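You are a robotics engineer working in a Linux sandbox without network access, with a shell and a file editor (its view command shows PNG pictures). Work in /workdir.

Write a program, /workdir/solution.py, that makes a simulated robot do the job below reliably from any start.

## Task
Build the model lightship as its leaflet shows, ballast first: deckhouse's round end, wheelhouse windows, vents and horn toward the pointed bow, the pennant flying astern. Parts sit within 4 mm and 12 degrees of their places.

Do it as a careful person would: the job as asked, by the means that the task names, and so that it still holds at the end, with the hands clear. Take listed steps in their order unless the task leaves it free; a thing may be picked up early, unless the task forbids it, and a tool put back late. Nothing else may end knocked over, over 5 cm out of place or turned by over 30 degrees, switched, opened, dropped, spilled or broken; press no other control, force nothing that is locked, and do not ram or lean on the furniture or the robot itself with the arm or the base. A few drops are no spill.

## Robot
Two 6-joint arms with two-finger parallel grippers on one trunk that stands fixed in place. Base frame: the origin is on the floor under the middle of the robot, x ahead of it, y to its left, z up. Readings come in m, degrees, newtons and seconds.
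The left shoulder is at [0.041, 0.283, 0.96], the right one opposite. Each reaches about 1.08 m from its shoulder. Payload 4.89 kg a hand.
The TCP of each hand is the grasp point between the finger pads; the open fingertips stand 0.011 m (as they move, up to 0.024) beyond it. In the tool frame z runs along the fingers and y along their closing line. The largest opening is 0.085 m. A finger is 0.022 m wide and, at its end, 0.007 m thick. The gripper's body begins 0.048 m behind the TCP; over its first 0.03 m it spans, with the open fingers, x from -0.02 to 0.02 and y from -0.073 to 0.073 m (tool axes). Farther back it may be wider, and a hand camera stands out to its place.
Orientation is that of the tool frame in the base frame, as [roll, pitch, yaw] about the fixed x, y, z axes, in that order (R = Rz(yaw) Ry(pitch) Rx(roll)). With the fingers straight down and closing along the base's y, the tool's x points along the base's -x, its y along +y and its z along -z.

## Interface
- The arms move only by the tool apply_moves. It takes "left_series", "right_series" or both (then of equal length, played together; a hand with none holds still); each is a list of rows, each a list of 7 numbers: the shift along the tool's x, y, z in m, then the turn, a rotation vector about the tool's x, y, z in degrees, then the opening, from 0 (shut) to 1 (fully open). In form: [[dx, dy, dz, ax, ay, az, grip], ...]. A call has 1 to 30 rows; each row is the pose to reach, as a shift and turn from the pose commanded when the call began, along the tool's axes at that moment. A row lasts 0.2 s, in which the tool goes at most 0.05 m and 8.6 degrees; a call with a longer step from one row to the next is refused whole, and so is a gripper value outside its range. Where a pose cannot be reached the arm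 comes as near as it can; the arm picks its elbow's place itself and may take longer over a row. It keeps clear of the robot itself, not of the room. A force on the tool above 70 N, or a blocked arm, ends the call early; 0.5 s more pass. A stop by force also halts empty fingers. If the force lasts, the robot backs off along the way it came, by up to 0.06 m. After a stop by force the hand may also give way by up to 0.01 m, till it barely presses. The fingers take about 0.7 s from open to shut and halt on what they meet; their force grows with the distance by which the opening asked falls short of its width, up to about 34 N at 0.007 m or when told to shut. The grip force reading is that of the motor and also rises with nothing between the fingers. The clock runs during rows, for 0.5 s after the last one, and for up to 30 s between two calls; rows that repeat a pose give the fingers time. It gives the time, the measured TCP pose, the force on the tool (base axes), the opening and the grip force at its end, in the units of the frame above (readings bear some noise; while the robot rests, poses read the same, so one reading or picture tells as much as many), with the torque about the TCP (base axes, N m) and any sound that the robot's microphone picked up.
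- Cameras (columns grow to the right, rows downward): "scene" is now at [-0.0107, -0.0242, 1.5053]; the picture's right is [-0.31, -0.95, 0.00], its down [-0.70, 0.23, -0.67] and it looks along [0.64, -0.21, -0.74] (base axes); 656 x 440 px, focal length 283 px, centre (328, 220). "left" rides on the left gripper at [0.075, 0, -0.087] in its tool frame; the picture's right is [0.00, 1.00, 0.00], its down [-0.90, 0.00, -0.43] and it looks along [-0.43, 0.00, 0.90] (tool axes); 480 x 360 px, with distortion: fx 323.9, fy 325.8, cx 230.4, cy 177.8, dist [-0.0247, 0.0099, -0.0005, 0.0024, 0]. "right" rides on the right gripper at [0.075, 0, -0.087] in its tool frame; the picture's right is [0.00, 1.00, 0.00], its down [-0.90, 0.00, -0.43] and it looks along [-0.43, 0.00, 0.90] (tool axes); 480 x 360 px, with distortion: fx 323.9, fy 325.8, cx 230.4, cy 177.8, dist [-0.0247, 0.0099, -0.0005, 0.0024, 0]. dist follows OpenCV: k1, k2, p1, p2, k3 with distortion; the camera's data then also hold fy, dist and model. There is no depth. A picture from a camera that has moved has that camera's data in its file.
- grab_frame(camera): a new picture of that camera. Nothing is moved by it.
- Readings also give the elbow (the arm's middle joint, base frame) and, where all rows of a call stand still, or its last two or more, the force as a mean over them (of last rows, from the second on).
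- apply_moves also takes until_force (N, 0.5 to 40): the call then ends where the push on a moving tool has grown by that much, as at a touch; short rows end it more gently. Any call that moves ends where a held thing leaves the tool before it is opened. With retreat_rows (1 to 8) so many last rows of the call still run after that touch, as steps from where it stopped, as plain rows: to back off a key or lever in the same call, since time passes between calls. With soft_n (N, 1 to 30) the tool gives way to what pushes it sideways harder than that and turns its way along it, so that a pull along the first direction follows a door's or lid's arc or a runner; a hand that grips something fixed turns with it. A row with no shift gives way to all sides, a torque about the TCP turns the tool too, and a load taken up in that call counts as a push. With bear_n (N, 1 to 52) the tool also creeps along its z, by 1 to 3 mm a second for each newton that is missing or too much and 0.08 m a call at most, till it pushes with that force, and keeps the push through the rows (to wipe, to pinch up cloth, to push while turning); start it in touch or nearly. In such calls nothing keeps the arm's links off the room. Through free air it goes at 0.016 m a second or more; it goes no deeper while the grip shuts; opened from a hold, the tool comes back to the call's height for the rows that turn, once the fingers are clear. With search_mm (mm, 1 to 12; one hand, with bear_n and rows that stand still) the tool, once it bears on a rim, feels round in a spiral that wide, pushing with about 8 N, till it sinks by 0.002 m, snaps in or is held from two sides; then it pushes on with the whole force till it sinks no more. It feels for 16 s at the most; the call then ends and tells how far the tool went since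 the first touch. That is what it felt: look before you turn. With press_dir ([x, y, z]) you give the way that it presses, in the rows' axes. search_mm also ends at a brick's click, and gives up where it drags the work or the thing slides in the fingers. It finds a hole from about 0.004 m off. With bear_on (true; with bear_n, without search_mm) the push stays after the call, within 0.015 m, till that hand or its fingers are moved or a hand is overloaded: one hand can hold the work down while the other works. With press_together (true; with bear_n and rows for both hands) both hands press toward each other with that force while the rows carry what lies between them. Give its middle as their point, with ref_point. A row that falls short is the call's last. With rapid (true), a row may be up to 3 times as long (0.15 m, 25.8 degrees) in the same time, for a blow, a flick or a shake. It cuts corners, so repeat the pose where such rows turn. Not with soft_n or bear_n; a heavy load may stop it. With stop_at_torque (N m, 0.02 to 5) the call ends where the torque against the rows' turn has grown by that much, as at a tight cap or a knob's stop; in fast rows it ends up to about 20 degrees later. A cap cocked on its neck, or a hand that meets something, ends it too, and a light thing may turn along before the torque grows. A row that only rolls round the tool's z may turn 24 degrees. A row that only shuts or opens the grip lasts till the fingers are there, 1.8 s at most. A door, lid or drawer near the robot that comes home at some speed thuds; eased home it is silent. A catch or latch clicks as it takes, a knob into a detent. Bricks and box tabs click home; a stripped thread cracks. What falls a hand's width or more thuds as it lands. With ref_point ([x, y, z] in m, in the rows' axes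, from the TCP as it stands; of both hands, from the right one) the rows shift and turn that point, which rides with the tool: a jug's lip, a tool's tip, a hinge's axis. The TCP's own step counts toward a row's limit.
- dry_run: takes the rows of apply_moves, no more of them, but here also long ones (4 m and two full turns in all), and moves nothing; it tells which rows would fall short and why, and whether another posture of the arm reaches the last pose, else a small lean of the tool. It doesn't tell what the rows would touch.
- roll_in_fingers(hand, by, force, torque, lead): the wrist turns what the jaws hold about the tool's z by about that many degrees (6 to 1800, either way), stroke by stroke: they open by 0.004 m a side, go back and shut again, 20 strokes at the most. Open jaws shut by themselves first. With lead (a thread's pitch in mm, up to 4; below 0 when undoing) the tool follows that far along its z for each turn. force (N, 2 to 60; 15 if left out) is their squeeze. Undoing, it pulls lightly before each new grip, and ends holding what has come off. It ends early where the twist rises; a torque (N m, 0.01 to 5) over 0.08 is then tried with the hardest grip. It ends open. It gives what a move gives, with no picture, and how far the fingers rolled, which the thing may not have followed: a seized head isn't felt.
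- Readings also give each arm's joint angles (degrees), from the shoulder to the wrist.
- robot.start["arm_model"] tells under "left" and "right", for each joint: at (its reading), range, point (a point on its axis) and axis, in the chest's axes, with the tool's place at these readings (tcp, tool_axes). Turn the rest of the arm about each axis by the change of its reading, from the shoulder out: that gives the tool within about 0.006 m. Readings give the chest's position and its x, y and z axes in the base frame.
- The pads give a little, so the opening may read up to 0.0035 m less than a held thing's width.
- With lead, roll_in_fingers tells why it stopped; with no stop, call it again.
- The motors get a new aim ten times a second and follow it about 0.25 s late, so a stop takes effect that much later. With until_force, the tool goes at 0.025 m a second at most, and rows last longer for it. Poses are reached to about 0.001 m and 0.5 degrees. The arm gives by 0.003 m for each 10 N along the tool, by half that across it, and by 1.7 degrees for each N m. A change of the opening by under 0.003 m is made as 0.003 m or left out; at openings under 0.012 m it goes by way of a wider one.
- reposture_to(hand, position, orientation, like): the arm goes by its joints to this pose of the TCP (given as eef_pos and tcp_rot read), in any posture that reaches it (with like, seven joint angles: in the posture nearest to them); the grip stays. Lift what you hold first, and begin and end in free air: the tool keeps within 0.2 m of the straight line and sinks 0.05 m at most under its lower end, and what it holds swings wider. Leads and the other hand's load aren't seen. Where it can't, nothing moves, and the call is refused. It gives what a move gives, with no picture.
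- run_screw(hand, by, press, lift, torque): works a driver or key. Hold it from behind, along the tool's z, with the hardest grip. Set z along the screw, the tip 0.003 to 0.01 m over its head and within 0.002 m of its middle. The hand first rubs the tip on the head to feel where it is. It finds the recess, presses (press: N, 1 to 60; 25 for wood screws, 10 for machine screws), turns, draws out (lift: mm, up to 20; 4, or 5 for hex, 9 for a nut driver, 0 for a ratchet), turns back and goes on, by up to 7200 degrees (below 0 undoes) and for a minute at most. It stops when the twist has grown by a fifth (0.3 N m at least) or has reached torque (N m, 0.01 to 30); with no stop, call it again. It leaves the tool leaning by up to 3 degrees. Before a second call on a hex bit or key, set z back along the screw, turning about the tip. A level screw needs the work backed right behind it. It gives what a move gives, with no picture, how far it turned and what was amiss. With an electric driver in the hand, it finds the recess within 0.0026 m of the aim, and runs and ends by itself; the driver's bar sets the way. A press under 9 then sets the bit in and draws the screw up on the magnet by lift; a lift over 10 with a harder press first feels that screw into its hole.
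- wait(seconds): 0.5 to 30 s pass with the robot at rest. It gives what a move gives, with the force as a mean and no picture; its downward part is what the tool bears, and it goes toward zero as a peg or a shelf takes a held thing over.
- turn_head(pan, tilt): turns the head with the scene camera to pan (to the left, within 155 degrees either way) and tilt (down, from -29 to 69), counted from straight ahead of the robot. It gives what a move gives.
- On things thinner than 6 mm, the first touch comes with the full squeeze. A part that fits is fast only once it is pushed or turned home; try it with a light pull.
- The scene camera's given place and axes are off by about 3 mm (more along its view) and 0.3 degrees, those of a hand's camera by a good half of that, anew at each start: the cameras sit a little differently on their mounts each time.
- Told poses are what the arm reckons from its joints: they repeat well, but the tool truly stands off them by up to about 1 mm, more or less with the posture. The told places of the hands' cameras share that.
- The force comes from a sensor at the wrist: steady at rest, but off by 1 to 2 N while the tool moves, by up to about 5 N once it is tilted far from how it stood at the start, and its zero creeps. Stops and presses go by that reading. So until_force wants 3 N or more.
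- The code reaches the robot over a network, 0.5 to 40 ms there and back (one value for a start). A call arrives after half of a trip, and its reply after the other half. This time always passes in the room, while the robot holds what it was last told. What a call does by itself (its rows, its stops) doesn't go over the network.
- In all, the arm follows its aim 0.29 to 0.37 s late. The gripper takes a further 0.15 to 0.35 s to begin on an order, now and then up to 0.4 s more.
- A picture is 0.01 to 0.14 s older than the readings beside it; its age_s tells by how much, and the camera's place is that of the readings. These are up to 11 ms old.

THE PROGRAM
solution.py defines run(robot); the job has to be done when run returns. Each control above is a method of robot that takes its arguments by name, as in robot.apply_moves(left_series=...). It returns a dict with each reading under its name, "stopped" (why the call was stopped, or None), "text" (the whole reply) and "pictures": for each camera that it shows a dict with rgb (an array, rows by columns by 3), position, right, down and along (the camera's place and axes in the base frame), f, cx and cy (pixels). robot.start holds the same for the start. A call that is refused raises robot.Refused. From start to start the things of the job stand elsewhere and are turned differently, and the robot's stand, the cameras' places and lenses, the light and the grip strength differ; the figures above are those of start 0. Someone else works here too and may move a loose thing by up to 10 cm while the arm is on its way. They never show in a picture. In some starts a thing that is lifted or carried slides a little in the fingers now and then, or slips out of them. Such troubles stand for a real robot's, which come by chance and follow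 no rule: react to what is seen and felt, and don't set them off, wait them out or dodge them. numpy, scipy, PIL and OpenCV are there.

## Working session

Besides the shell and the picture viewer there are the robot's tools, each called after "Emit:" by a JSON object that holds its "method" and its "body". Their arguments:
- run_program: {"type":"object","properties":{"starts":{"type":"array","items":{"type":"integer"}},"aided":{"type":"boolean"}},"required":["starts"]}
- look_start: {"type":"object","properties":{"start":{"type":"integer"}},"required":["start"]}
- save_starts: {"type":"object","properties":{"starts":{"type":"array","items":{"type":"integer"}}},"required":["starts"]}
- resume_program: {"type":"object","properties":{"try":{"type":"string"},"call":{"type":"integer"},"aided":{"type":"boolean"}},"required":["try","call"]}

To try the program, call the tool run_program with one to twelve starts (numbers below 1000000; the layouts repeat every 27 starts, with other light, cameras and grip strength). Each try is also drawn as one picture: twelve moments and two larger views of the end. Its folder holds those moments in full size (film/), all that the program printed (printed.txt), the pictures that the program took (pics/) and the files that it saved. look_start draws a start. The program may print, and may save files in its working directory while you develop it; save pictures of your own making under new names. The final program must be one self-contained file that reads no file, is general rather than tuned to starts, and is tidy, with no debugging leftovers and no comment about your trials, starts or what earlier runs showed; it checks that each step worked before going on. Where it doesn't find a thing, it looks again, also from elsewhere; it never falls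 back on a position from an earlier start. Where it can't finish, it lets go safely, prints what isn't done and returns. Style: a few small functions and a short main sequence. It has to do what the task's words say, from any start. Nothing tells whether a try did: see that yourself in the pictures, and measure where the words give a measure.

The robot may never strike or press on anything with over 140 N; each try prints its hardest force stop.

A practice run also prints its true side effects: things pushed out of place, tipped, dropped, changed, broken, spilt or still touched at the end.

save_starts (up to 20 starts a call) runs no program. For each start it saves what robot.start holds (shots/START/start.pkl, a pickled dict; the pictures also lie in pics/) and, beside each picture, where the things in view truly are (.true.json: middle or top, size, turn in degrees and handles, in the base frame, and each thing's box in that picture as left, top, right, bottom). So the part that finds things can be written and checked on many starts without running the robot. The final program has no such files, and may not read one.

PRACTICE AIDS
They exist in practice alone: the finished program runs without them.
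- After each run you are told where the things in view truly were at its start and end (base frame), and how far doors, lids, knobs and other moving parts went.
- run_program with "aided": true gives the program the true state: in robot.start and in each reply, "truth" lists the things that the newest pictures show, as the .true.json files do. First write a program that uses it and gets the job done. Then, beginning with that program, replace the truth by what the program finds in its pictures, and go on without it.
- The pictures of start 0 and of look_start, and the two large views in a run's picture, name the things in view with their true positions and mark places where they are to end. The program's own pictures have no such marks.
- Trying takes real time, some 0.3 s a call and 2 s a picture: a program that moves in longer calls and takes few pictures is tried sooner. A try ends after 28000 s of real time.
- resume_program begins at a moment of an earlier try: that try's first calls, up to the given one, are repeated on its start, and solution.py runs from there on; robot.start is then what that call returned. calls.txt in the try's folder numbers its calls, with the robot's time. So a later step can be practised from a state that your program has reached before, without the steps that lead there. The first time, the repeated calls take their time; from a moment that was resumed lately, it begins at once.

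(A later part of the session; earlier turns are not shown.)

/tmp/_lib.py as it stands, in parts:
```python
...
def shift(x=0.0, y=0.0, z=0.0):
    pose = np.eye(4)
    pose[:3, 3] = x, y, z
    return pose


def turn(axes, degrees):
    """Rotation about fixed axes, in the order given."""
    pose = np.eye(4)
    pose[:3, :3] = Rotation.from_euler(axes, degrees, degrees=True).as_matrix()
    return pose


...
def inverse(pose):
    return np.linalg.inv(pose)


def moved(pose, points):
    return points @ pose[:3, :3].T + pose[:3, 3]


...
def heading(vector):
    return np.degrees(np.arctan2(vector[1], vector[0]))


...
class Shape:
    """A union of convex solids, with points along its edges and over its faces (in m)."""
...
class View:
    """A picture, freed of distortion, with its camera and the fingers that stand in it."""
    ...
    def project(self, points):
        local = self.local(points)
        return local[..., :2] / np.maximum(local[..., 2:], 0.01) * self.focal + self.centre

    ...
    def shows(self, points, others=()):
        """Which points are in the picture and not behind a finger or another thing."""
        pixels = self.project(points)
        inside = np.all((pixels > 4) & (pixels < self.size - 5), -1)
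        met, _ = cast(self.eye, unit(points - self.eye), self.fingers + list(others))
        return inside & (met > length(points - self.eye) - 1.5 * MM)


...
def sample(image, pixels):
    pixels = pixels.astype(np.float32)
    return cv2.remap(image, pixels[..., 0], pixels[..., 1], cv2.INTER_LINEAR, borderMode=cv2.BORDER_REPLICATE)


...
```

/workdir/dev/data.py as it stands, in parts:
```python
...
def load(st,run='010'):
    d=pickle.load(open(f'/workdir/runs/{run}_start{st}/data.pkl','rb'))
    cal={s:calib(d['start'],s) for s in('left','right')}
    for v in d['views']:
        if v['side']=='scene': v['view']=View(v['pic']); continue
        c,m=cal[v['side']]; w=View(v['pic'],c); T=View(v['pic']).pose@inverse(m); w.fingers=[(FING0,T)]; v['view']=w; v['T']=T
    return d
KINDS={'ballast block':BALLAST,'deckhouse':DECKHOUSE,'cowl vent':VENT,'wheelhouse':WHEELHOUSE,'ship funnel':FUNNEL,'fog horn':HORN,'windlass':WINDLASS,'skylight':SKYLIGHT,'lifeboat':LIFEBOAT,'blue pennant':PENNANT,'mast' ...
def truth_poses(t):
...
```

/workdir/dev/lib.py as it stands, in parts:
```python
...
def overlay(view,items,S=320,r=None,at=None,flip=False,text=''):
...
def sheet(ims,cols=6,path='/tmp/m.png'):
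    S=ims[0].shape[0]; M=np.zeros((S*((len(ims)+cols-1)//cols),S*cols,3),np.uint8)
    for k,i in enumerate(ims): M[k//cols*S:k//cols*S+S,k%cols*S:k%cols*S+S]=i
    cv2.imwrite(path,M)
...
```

View /tmp/m.png

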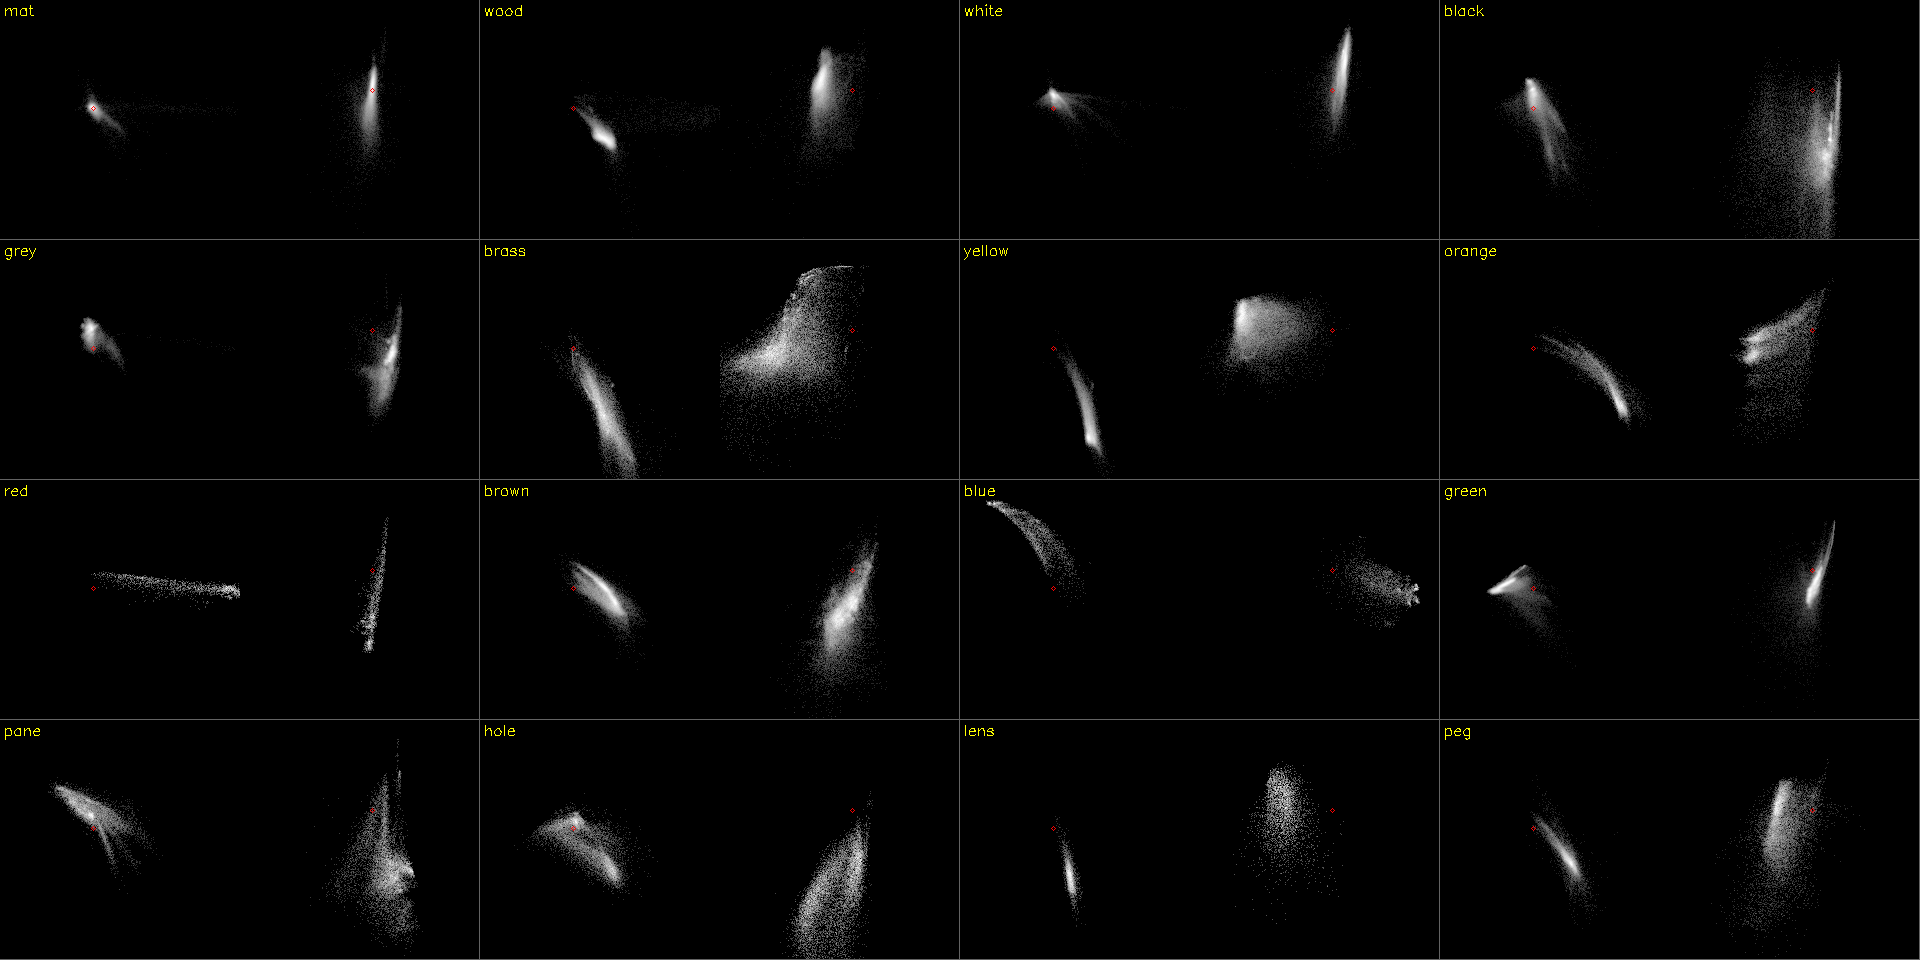

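```bash
cd /workdir && cat > /tmp/a.py <<'E'
import sys,json,glob; sys.path.insert(0,'dev')
from data import *
im=np.full((760,1500,3),255,'u1')
def px(p): return (int(800+p[0]*1000),int(420-p[1]*1000))
LAY={}
for s in range(27):
    T=[]
    for f in sorted(glob.glob(f'shots/{s}/pics/*.true.json')):
        d=json.load(open(f)); d=d if isinstance(d,list) else d.get('things',d)
        for t in d:
            if not any(t['name']==u['name'] and t['centre']==u['centre'] for u in T): T.append(t)
    ms=sorted([t for t in T if t['name']=='mast'],key=lambda t:t['centre'][1])
    if len(ms)<2: print(s,'masts',len(ms)); 
    hull=[t for t in T if t['name']=='lightship hull']
    if len(ms)==2:
        a,b=(np.array(m['centre']) for m in ms); H=turn('z',heading(a-b)); H[:2,3]=b[:2]-H[:2,:2]@[-.37,-.12]; H[2,3]=.746
    else:
        H=shift(*hull[0]['centre'][:2],.746)@turn('z',hull[0]['yaw'])
    LAY[s]=(H,T)
    n=0
    for t in T:
        c=moved(inverse(H),np.array(t['centre']))
        if 'corners' in t:
            P=moved(inverse(H),np.array(t['corners'])); cv2.polylines(im,[np.array([px(p) for p in P])],True,(255,150,150)); print(s,'shirt xmax',P[:,0].max().round(3),t['top_z'],end=' ')
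        elif t['name'] in KINDS:
            n+=1; cv2.putText(im,t['name'].split()[-1][:2],px(c+(-.006,-.004,0)),0,.4,(0,0,255) if t['tilt']>20 else (0,0,0))
    print(n,[(t['name'],t['tilt']) for t in T if t.get('tilt',0)>0 and t['name']!='fog horn'])
for sh in BOARD_PIECES:
    for p in sh.edge: cv2.circle(im,px(p),0,(0,160,0))
cv2.imwrite('/tmp/m.png',im); pickle.dump(LAY,open('dev/layouts.pkl','wb'))
E
python3 /tmp/a.py
```

```text
15 [('deckhouse', 4), ('lifeboat', 77), ('wheelhouse', 86)]
15 [('ballast block', 11), ('deckhouse', 4), ('wheelhouse', 86)]
15 [('masthead lantern', 19)]
15 [('deckhouse', 6)]
15 [('skylight', 85), ('cowl vent', 90)]
15 [('lifeboat', 77)]
15 [('skylight', 46)]
15 []
8 shirt xmax -0.455 0.805 15 []
15 [('masthead lantern', 88)]
10 shirt xmax -0.454 0.805 15 []
15 []
15 []
14 [('wheelhouse', 86)]
14 shirt xmax -0.455 0.805 13 []
15 []
15 [('ballast block', 11)]
17 shirt xmax -0.455 0.805 14 [('wheelhouse', 86)]
15 [('ballast block', 17)]
15 [('skylight', 85), ('wheelhouse', 86)]
20 shirt xmax -0.454 0.805 15 [('deckhouse', 4), ('masthead lantern', 17)]
15 []
15 [('ballast block', 11), ('ship funnel', 92)]
15 [('wheelhouse', 86)]
14 []
15 [('cowl vent', 90)]
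15 [('masthead lantern', 88)]
```

View /tmp/m.png

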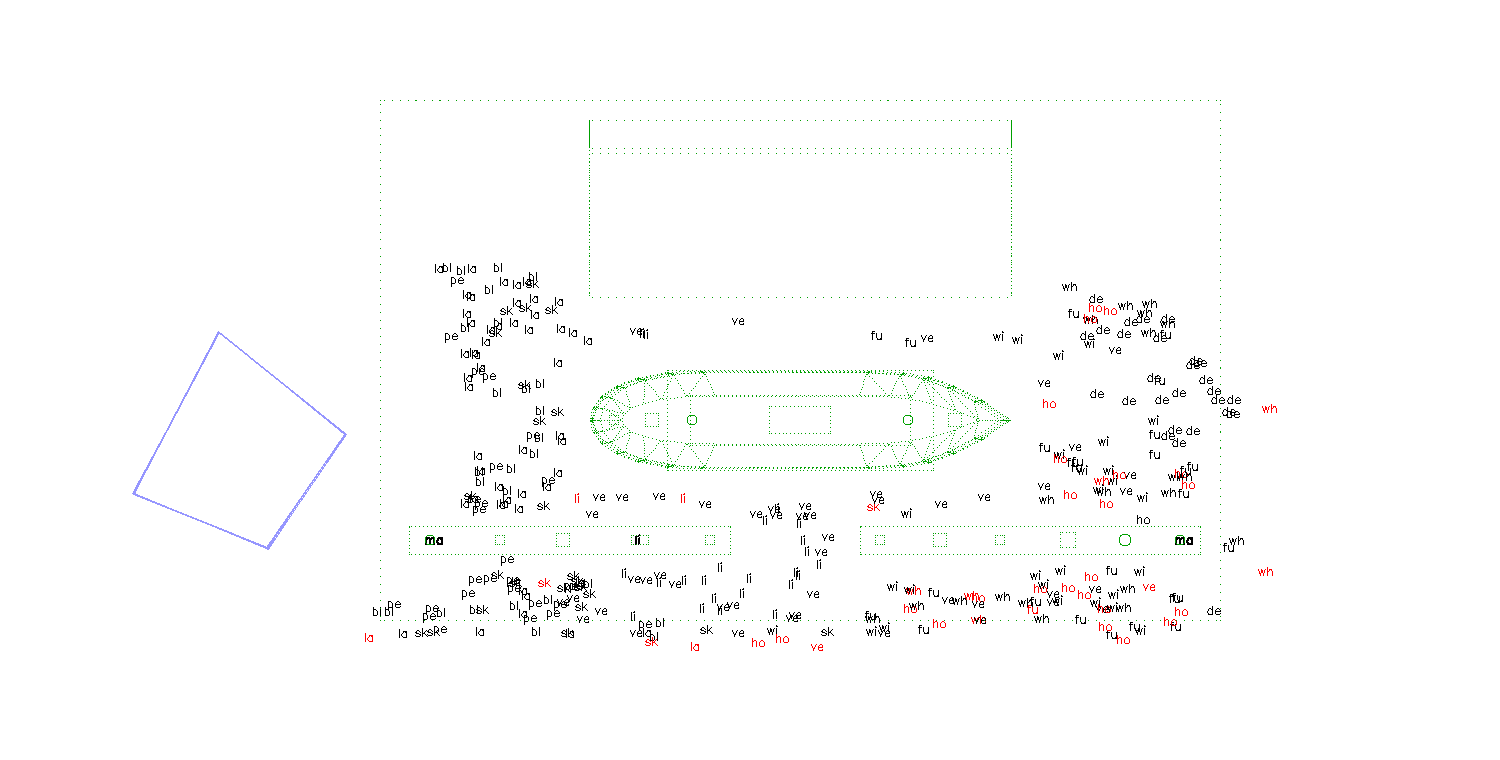

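```bash
cd /workdir && export OMP_NUM_THREADS=1 && cat > /tmp/a.py <<'E'
import sys; sys.path.insert(0,'dev')
from data import *
def hand(w):
    h=w/2; t=11.5+np.sqrt(57.1**2-(h-4.9)**2)-43
    B=[]
    for s in(1,-1):
        B+=[box('pad',11,(s*h,s*(h+7)),(t-38,t)),box('black',8,(s*(h+7),s*(h+14)),(t-38,t-7)),box('grey',19,(s*h,s*(h+31)),(t-60,t-37)),box('black',14,(s*h,s*(h/2+48)),(-48,t-48))]
    return B+[box('grey',20,62+w/8,(-95,-48)),box('black',38,38,(-142,-75)),box('pad',(20,95),22,(-125,-78))]
ims=[]
for r,st,sel in(('008',24,[('mast','az90'),('mast','az0'),('mast','under')]),('009',2,[('deckhouse','under'),('mast','az-90'),('lifeboat','under')])):
    for t,tag,T,G,w,p,tr in pickle.load(open(f'runs/{r}_start{st}/views.pkl','rb')):
        if (t['name'],tag) in sel:
            v=View(p); ims.append(overlay(v,[(Shape([b],3),G) for b in hand(w*1000)],640,190,v.eye+v.pose[:3,2],True))
sheet(ims,3)
E
python3 /tmp/a.py
```

```text
(no output)
```

View /tmp/m.png

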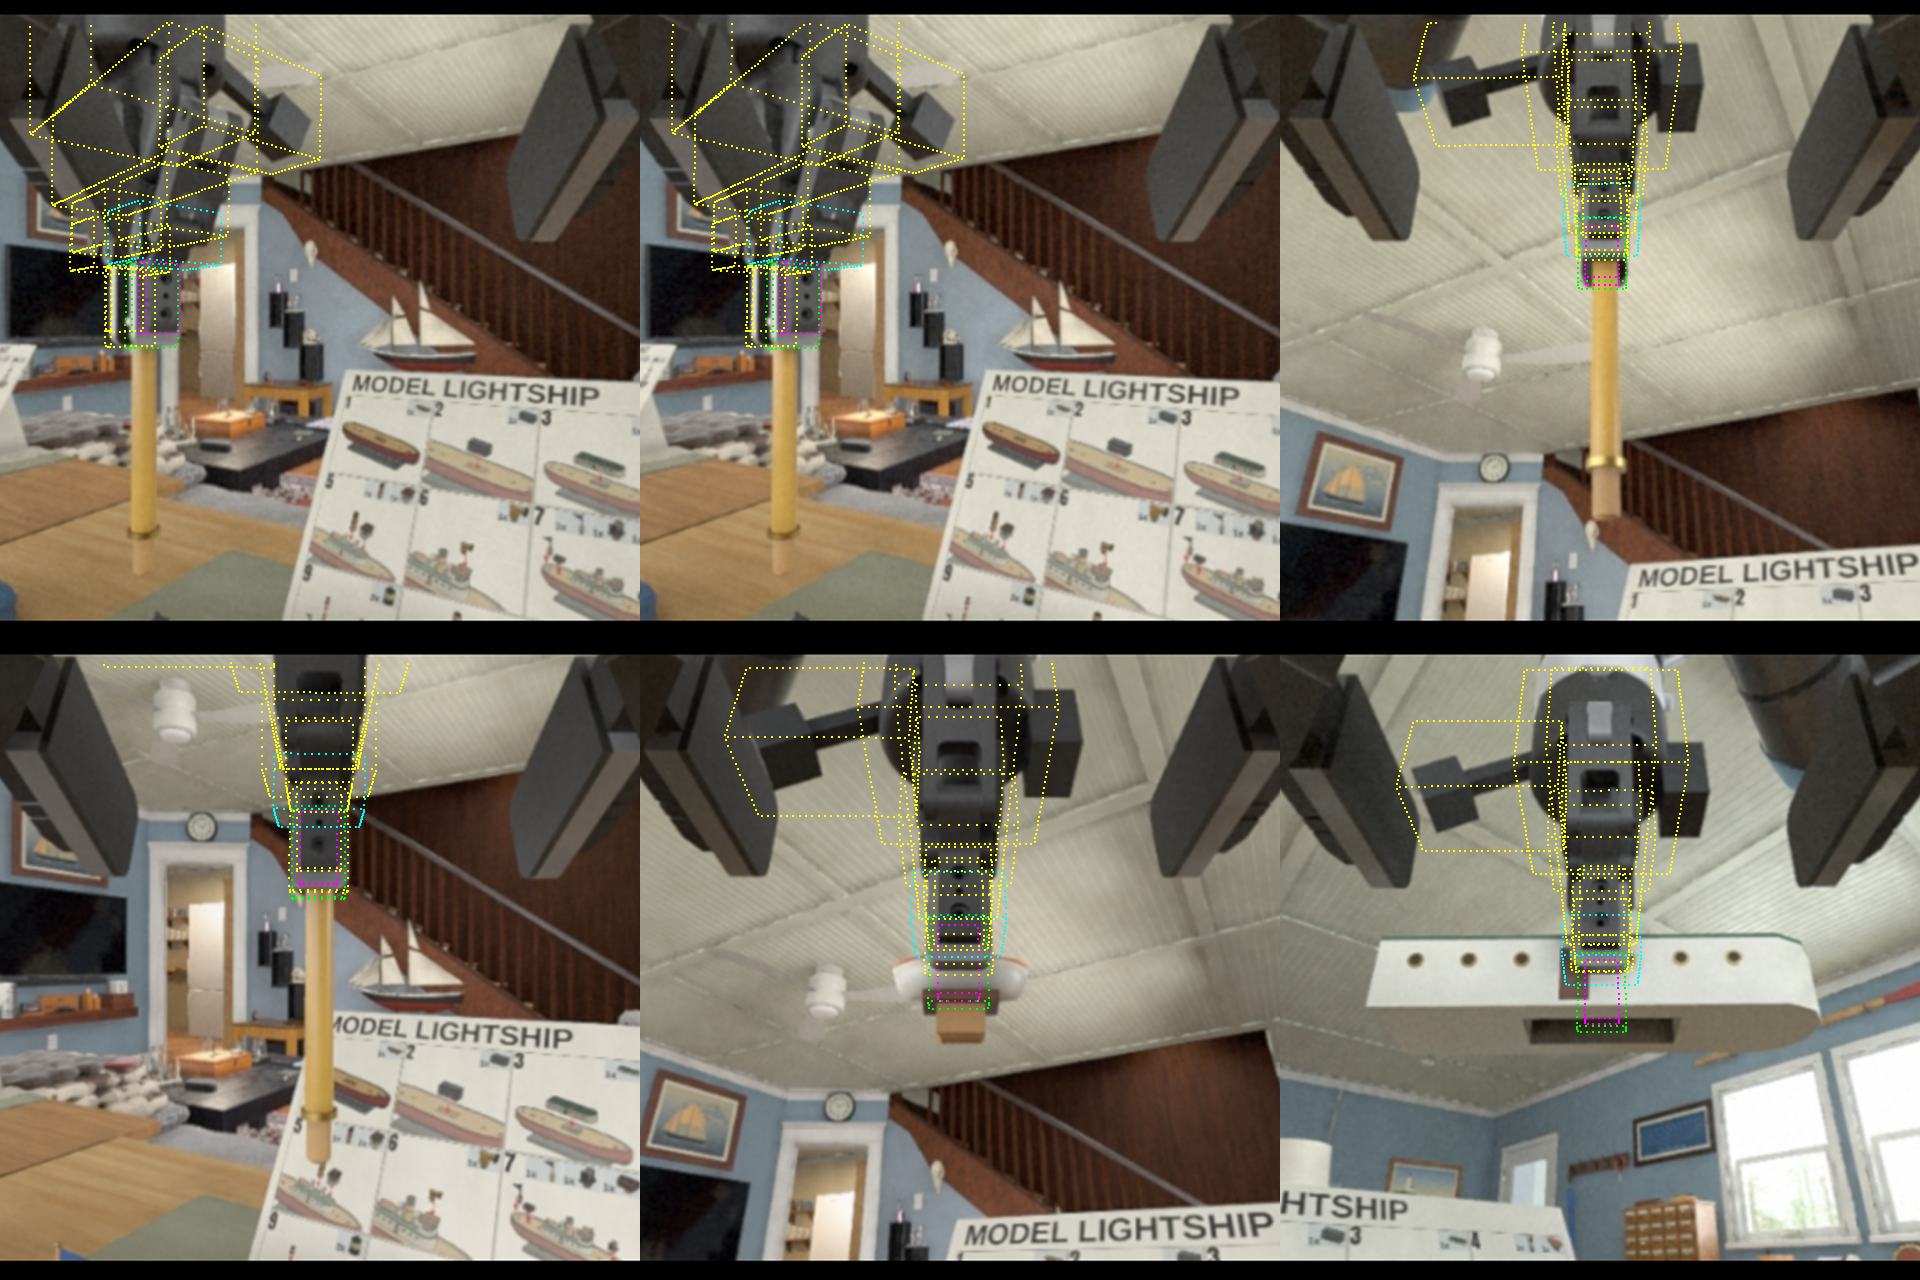

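```bash
cd /workdir && export OMP_NUM_THREADS=1 && cat > dev/palette.py <<'E'
import sys; sys.path.insert(0,'/workdir/dev')
from data import *
X=np.load('/tmp/col.npy'); names=('mat','wood','white','black','grey','brass','yellow','orange','red','brown','blue','green','pane','hole','pad','lens','paper','peg')
F=np.column_stack([X[:,1],X[:,0]-X[:,1],X[:,2]-X[:,1]])
G={n:F[X[:,3]==k] for k,n in enumerate(names) if (X[:,3]==k).sum()>10}
Hs,GT=pickle.load(open('/workdir/dev/gt.pkl','rb')); cl=[];fl=[]
for s in(0,4,5,6):
    d=load(s); H=Hs[s]
    for v in d['views']:
        if v['tag']!='survey': continue
        w=v['view']
        def grab(xr,yr,z):
            g=np.stack(np.meshgrid(np.arange(*xr,4),np.arange(*yr,4),[z]),-1).reshape(-1,3)*MM; P=moved(H,g); ok=w.shows(P,[(b,H) for b in BOARD_PIECES[1:]])
            return sample(w.image,w.project(P[ok])[None])[0] if ok.sum()>5 else np.zeros((0,3))
        ref=np.median(grab((-410,410),(-190,310),0),0)
        for out,c in((cl,grab((-600,-490),(-70,20),15)),(fl,grab((-500,500),(-400,-260),-6))):
            L=np.log(c+6)-np.log(ref+6); out.append(np.column_stack([L[:,1],L[:,0]-L[:,1],L[:,2]-L[:,1]]))
G['cloth']=np.vstack(cl); G['floor']=np.vstack(fl)
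for n,f in G.items():
    m=np.median(f,0); C=np.cov(f.T)
    for _ in range(20):
        q=np.einsum('ij,jk,ik->i',f-m,np.linalg.inv(C),f-m); w=(6+3)/(6+q); m=w@f/w.sum(); C=((f-m).T*w)@(f-m)/len(f)
    C+=np.diag([.08,.012,.012])**2; sd=np.sqrt(np.diag(C)); r=(C/np.outer(sd,sd))[[0,0,1],[1,2,2]]
    print(f"    '{n}': (({m[0]:.2f}, {m[1]:.2f}, {m[2]:.2f}), ({sd[0]:.2f}, {sd[1]:.3f}, {sd[2]:.3f}), ({r[0]:.2f}, {r[1]:.2f}, {r[2]:.2f})),")
E
python3 dev/palette.py; python3 -c "
import pickle
s=pickle.load(open('shots/3/start.pkl','rb'))
for k,v in s.items():
    if k not in('pictures','text','arm_model','truth'): print(k,v)
print({k:v for k,v in s['pictures']['left'].items() if k!='rgb'})"
```

```text
    'mat': ((-0.01, -0.00, 0.00), (0.17, 0.020, 0.021), (-0.42, 0.41, -0.34)),
    'wood': ((0.09, 0.23, -0.25), (0.17, 0.038, 0.037), (-0.43, 0.26, -0.60)),
    'white': ((0.34, 0.01, 0.10), (0.19, 0.025, 0.026), (-0.18, 0.52, -0.37)),
    'black': ((-0.81, 0.01, 0.09), (0.35, 0.043, 0.101), (-0.13, 0.19, -0.67)),
    'grey': ((-0.39, -0.02, 0.15), (0.20, 0.024, 0.040), (-0.00, 0.61, -0.12)),
    'brass': ((-0.20, 0.24, -0.56), (0.34, 0.082, 0.188), (-0.53, 0.52, -0.86)),
    'yellow': ((0.11, 0.27, -0.67), (0.19, 0.029, 0.112), (-0.44, -0.04, -0.61)),
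    'orange': ((-0.19, 0.59, -0.37), (0.24, 0.096, 0.140), (-0.46, 0.42, -0.91)),
    'red': ((-0.51, 0.71, 0.01), (0.39, 0.292, 0.047), (-0.89, 0.77, -0.75)),
    'brown': ((-0.56, 0.25, -0.06), (0.25, 0.069, 0.086), (-0.66, 0.68, -0.79)),
    'blue': ((-0.24, -0.19, 0.49), (0.17, 0.151, 0.155), (0.34, -0.46, -0.89)),
    'green': ((-0.21, -0.22, 0.02), (0.14, 0.048, 0.034), (0.54, 0.66, 0.72)),
    'pane': ((-0.76, -0.03, 0.14), (0.36, 0.118, 0.103), (0.13, -0.27, -0.77)),
    'hole': ((-1.06, 0.11, -0.15), (0.41, 0.147, 0.162), (-0.58, 0.57, -0.78)),
    'lens': ((0.05, 0.13, -0.41), (0.29, 0.022, 0.085), (-0.22, -0.12, -0.51)),
    'peg': ((-0.16, 0.26, -0.26), (0.33, 0.050, 0.083), (-0.33, 0.30, -0.84)),
    'cloth': ((-0.19, -0.35, 0.48), (0.12, 0.025, 0.021), (-0.10, 0.27, -0.49)),
    'floor': ((-0.43, 0.36, -0.27), (0.18, 0.036, 0.065), (-0.48, -0.03, -0.18)),
stopped None
clock 0.0
left_eef_pos [0.5349, 0.1683, 1.0667]
left_tcp_rot [180.0, 0.1, -179.9]
left_force [0.0, 0.0, 0.0]
left_wrist_torque [0.0, 0.0, 0.0]
left_grip_width 0.0853
left_grasp_force 0.0
left_joint angles [13.5, 4.8, 0.0, 96.2, 101.1, 90.0, 13.6]
left_elbow [0.0932, 0.405, 1.3841]
right_eef_pos [0.5865, -0.3564, 1.0743]
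right_tcp_rot [180.0, 0.1, -180.0]
right_force [0.0, 0.0, 0.0]
right_wrist_torque [0.0, 0.0, 0.0]
right_grip_width 0.0853
right_grasp_force 0.2
right_joint angles [-7.8, 3.6, 0.0, 96.4, 100.1, 89.9, -7.8]
right_elbow [0.087, -0.417, 1.3841]
chest position [-0.0002, 0.0, 0.9599]
chest axes [[1.0, -0.0001, 0.0], [0.0001, 1.0, 0.0], [0.0, 0.0, 1.0]]
head pan, tilt [-15.3, 47.4]
{'position': array([0.4598, 0.1688, 1.1547]), 'right': array([-8.e-04,  1.e+00, -4.e-04]), 'down': array([0.9019, 0.001 , 0.4321]), 'along': array([ 0.4321,  0.    , -0.9019]), 'f': 323.9, 'cx': 230.4, 'cy': 177.8, 'fy': 325.8, 'dist': array([-0.0247,  0.0099, -0.0005,  0.0024,  0.    ]), 'model': 'radial', 'age_s': 0.041}
```

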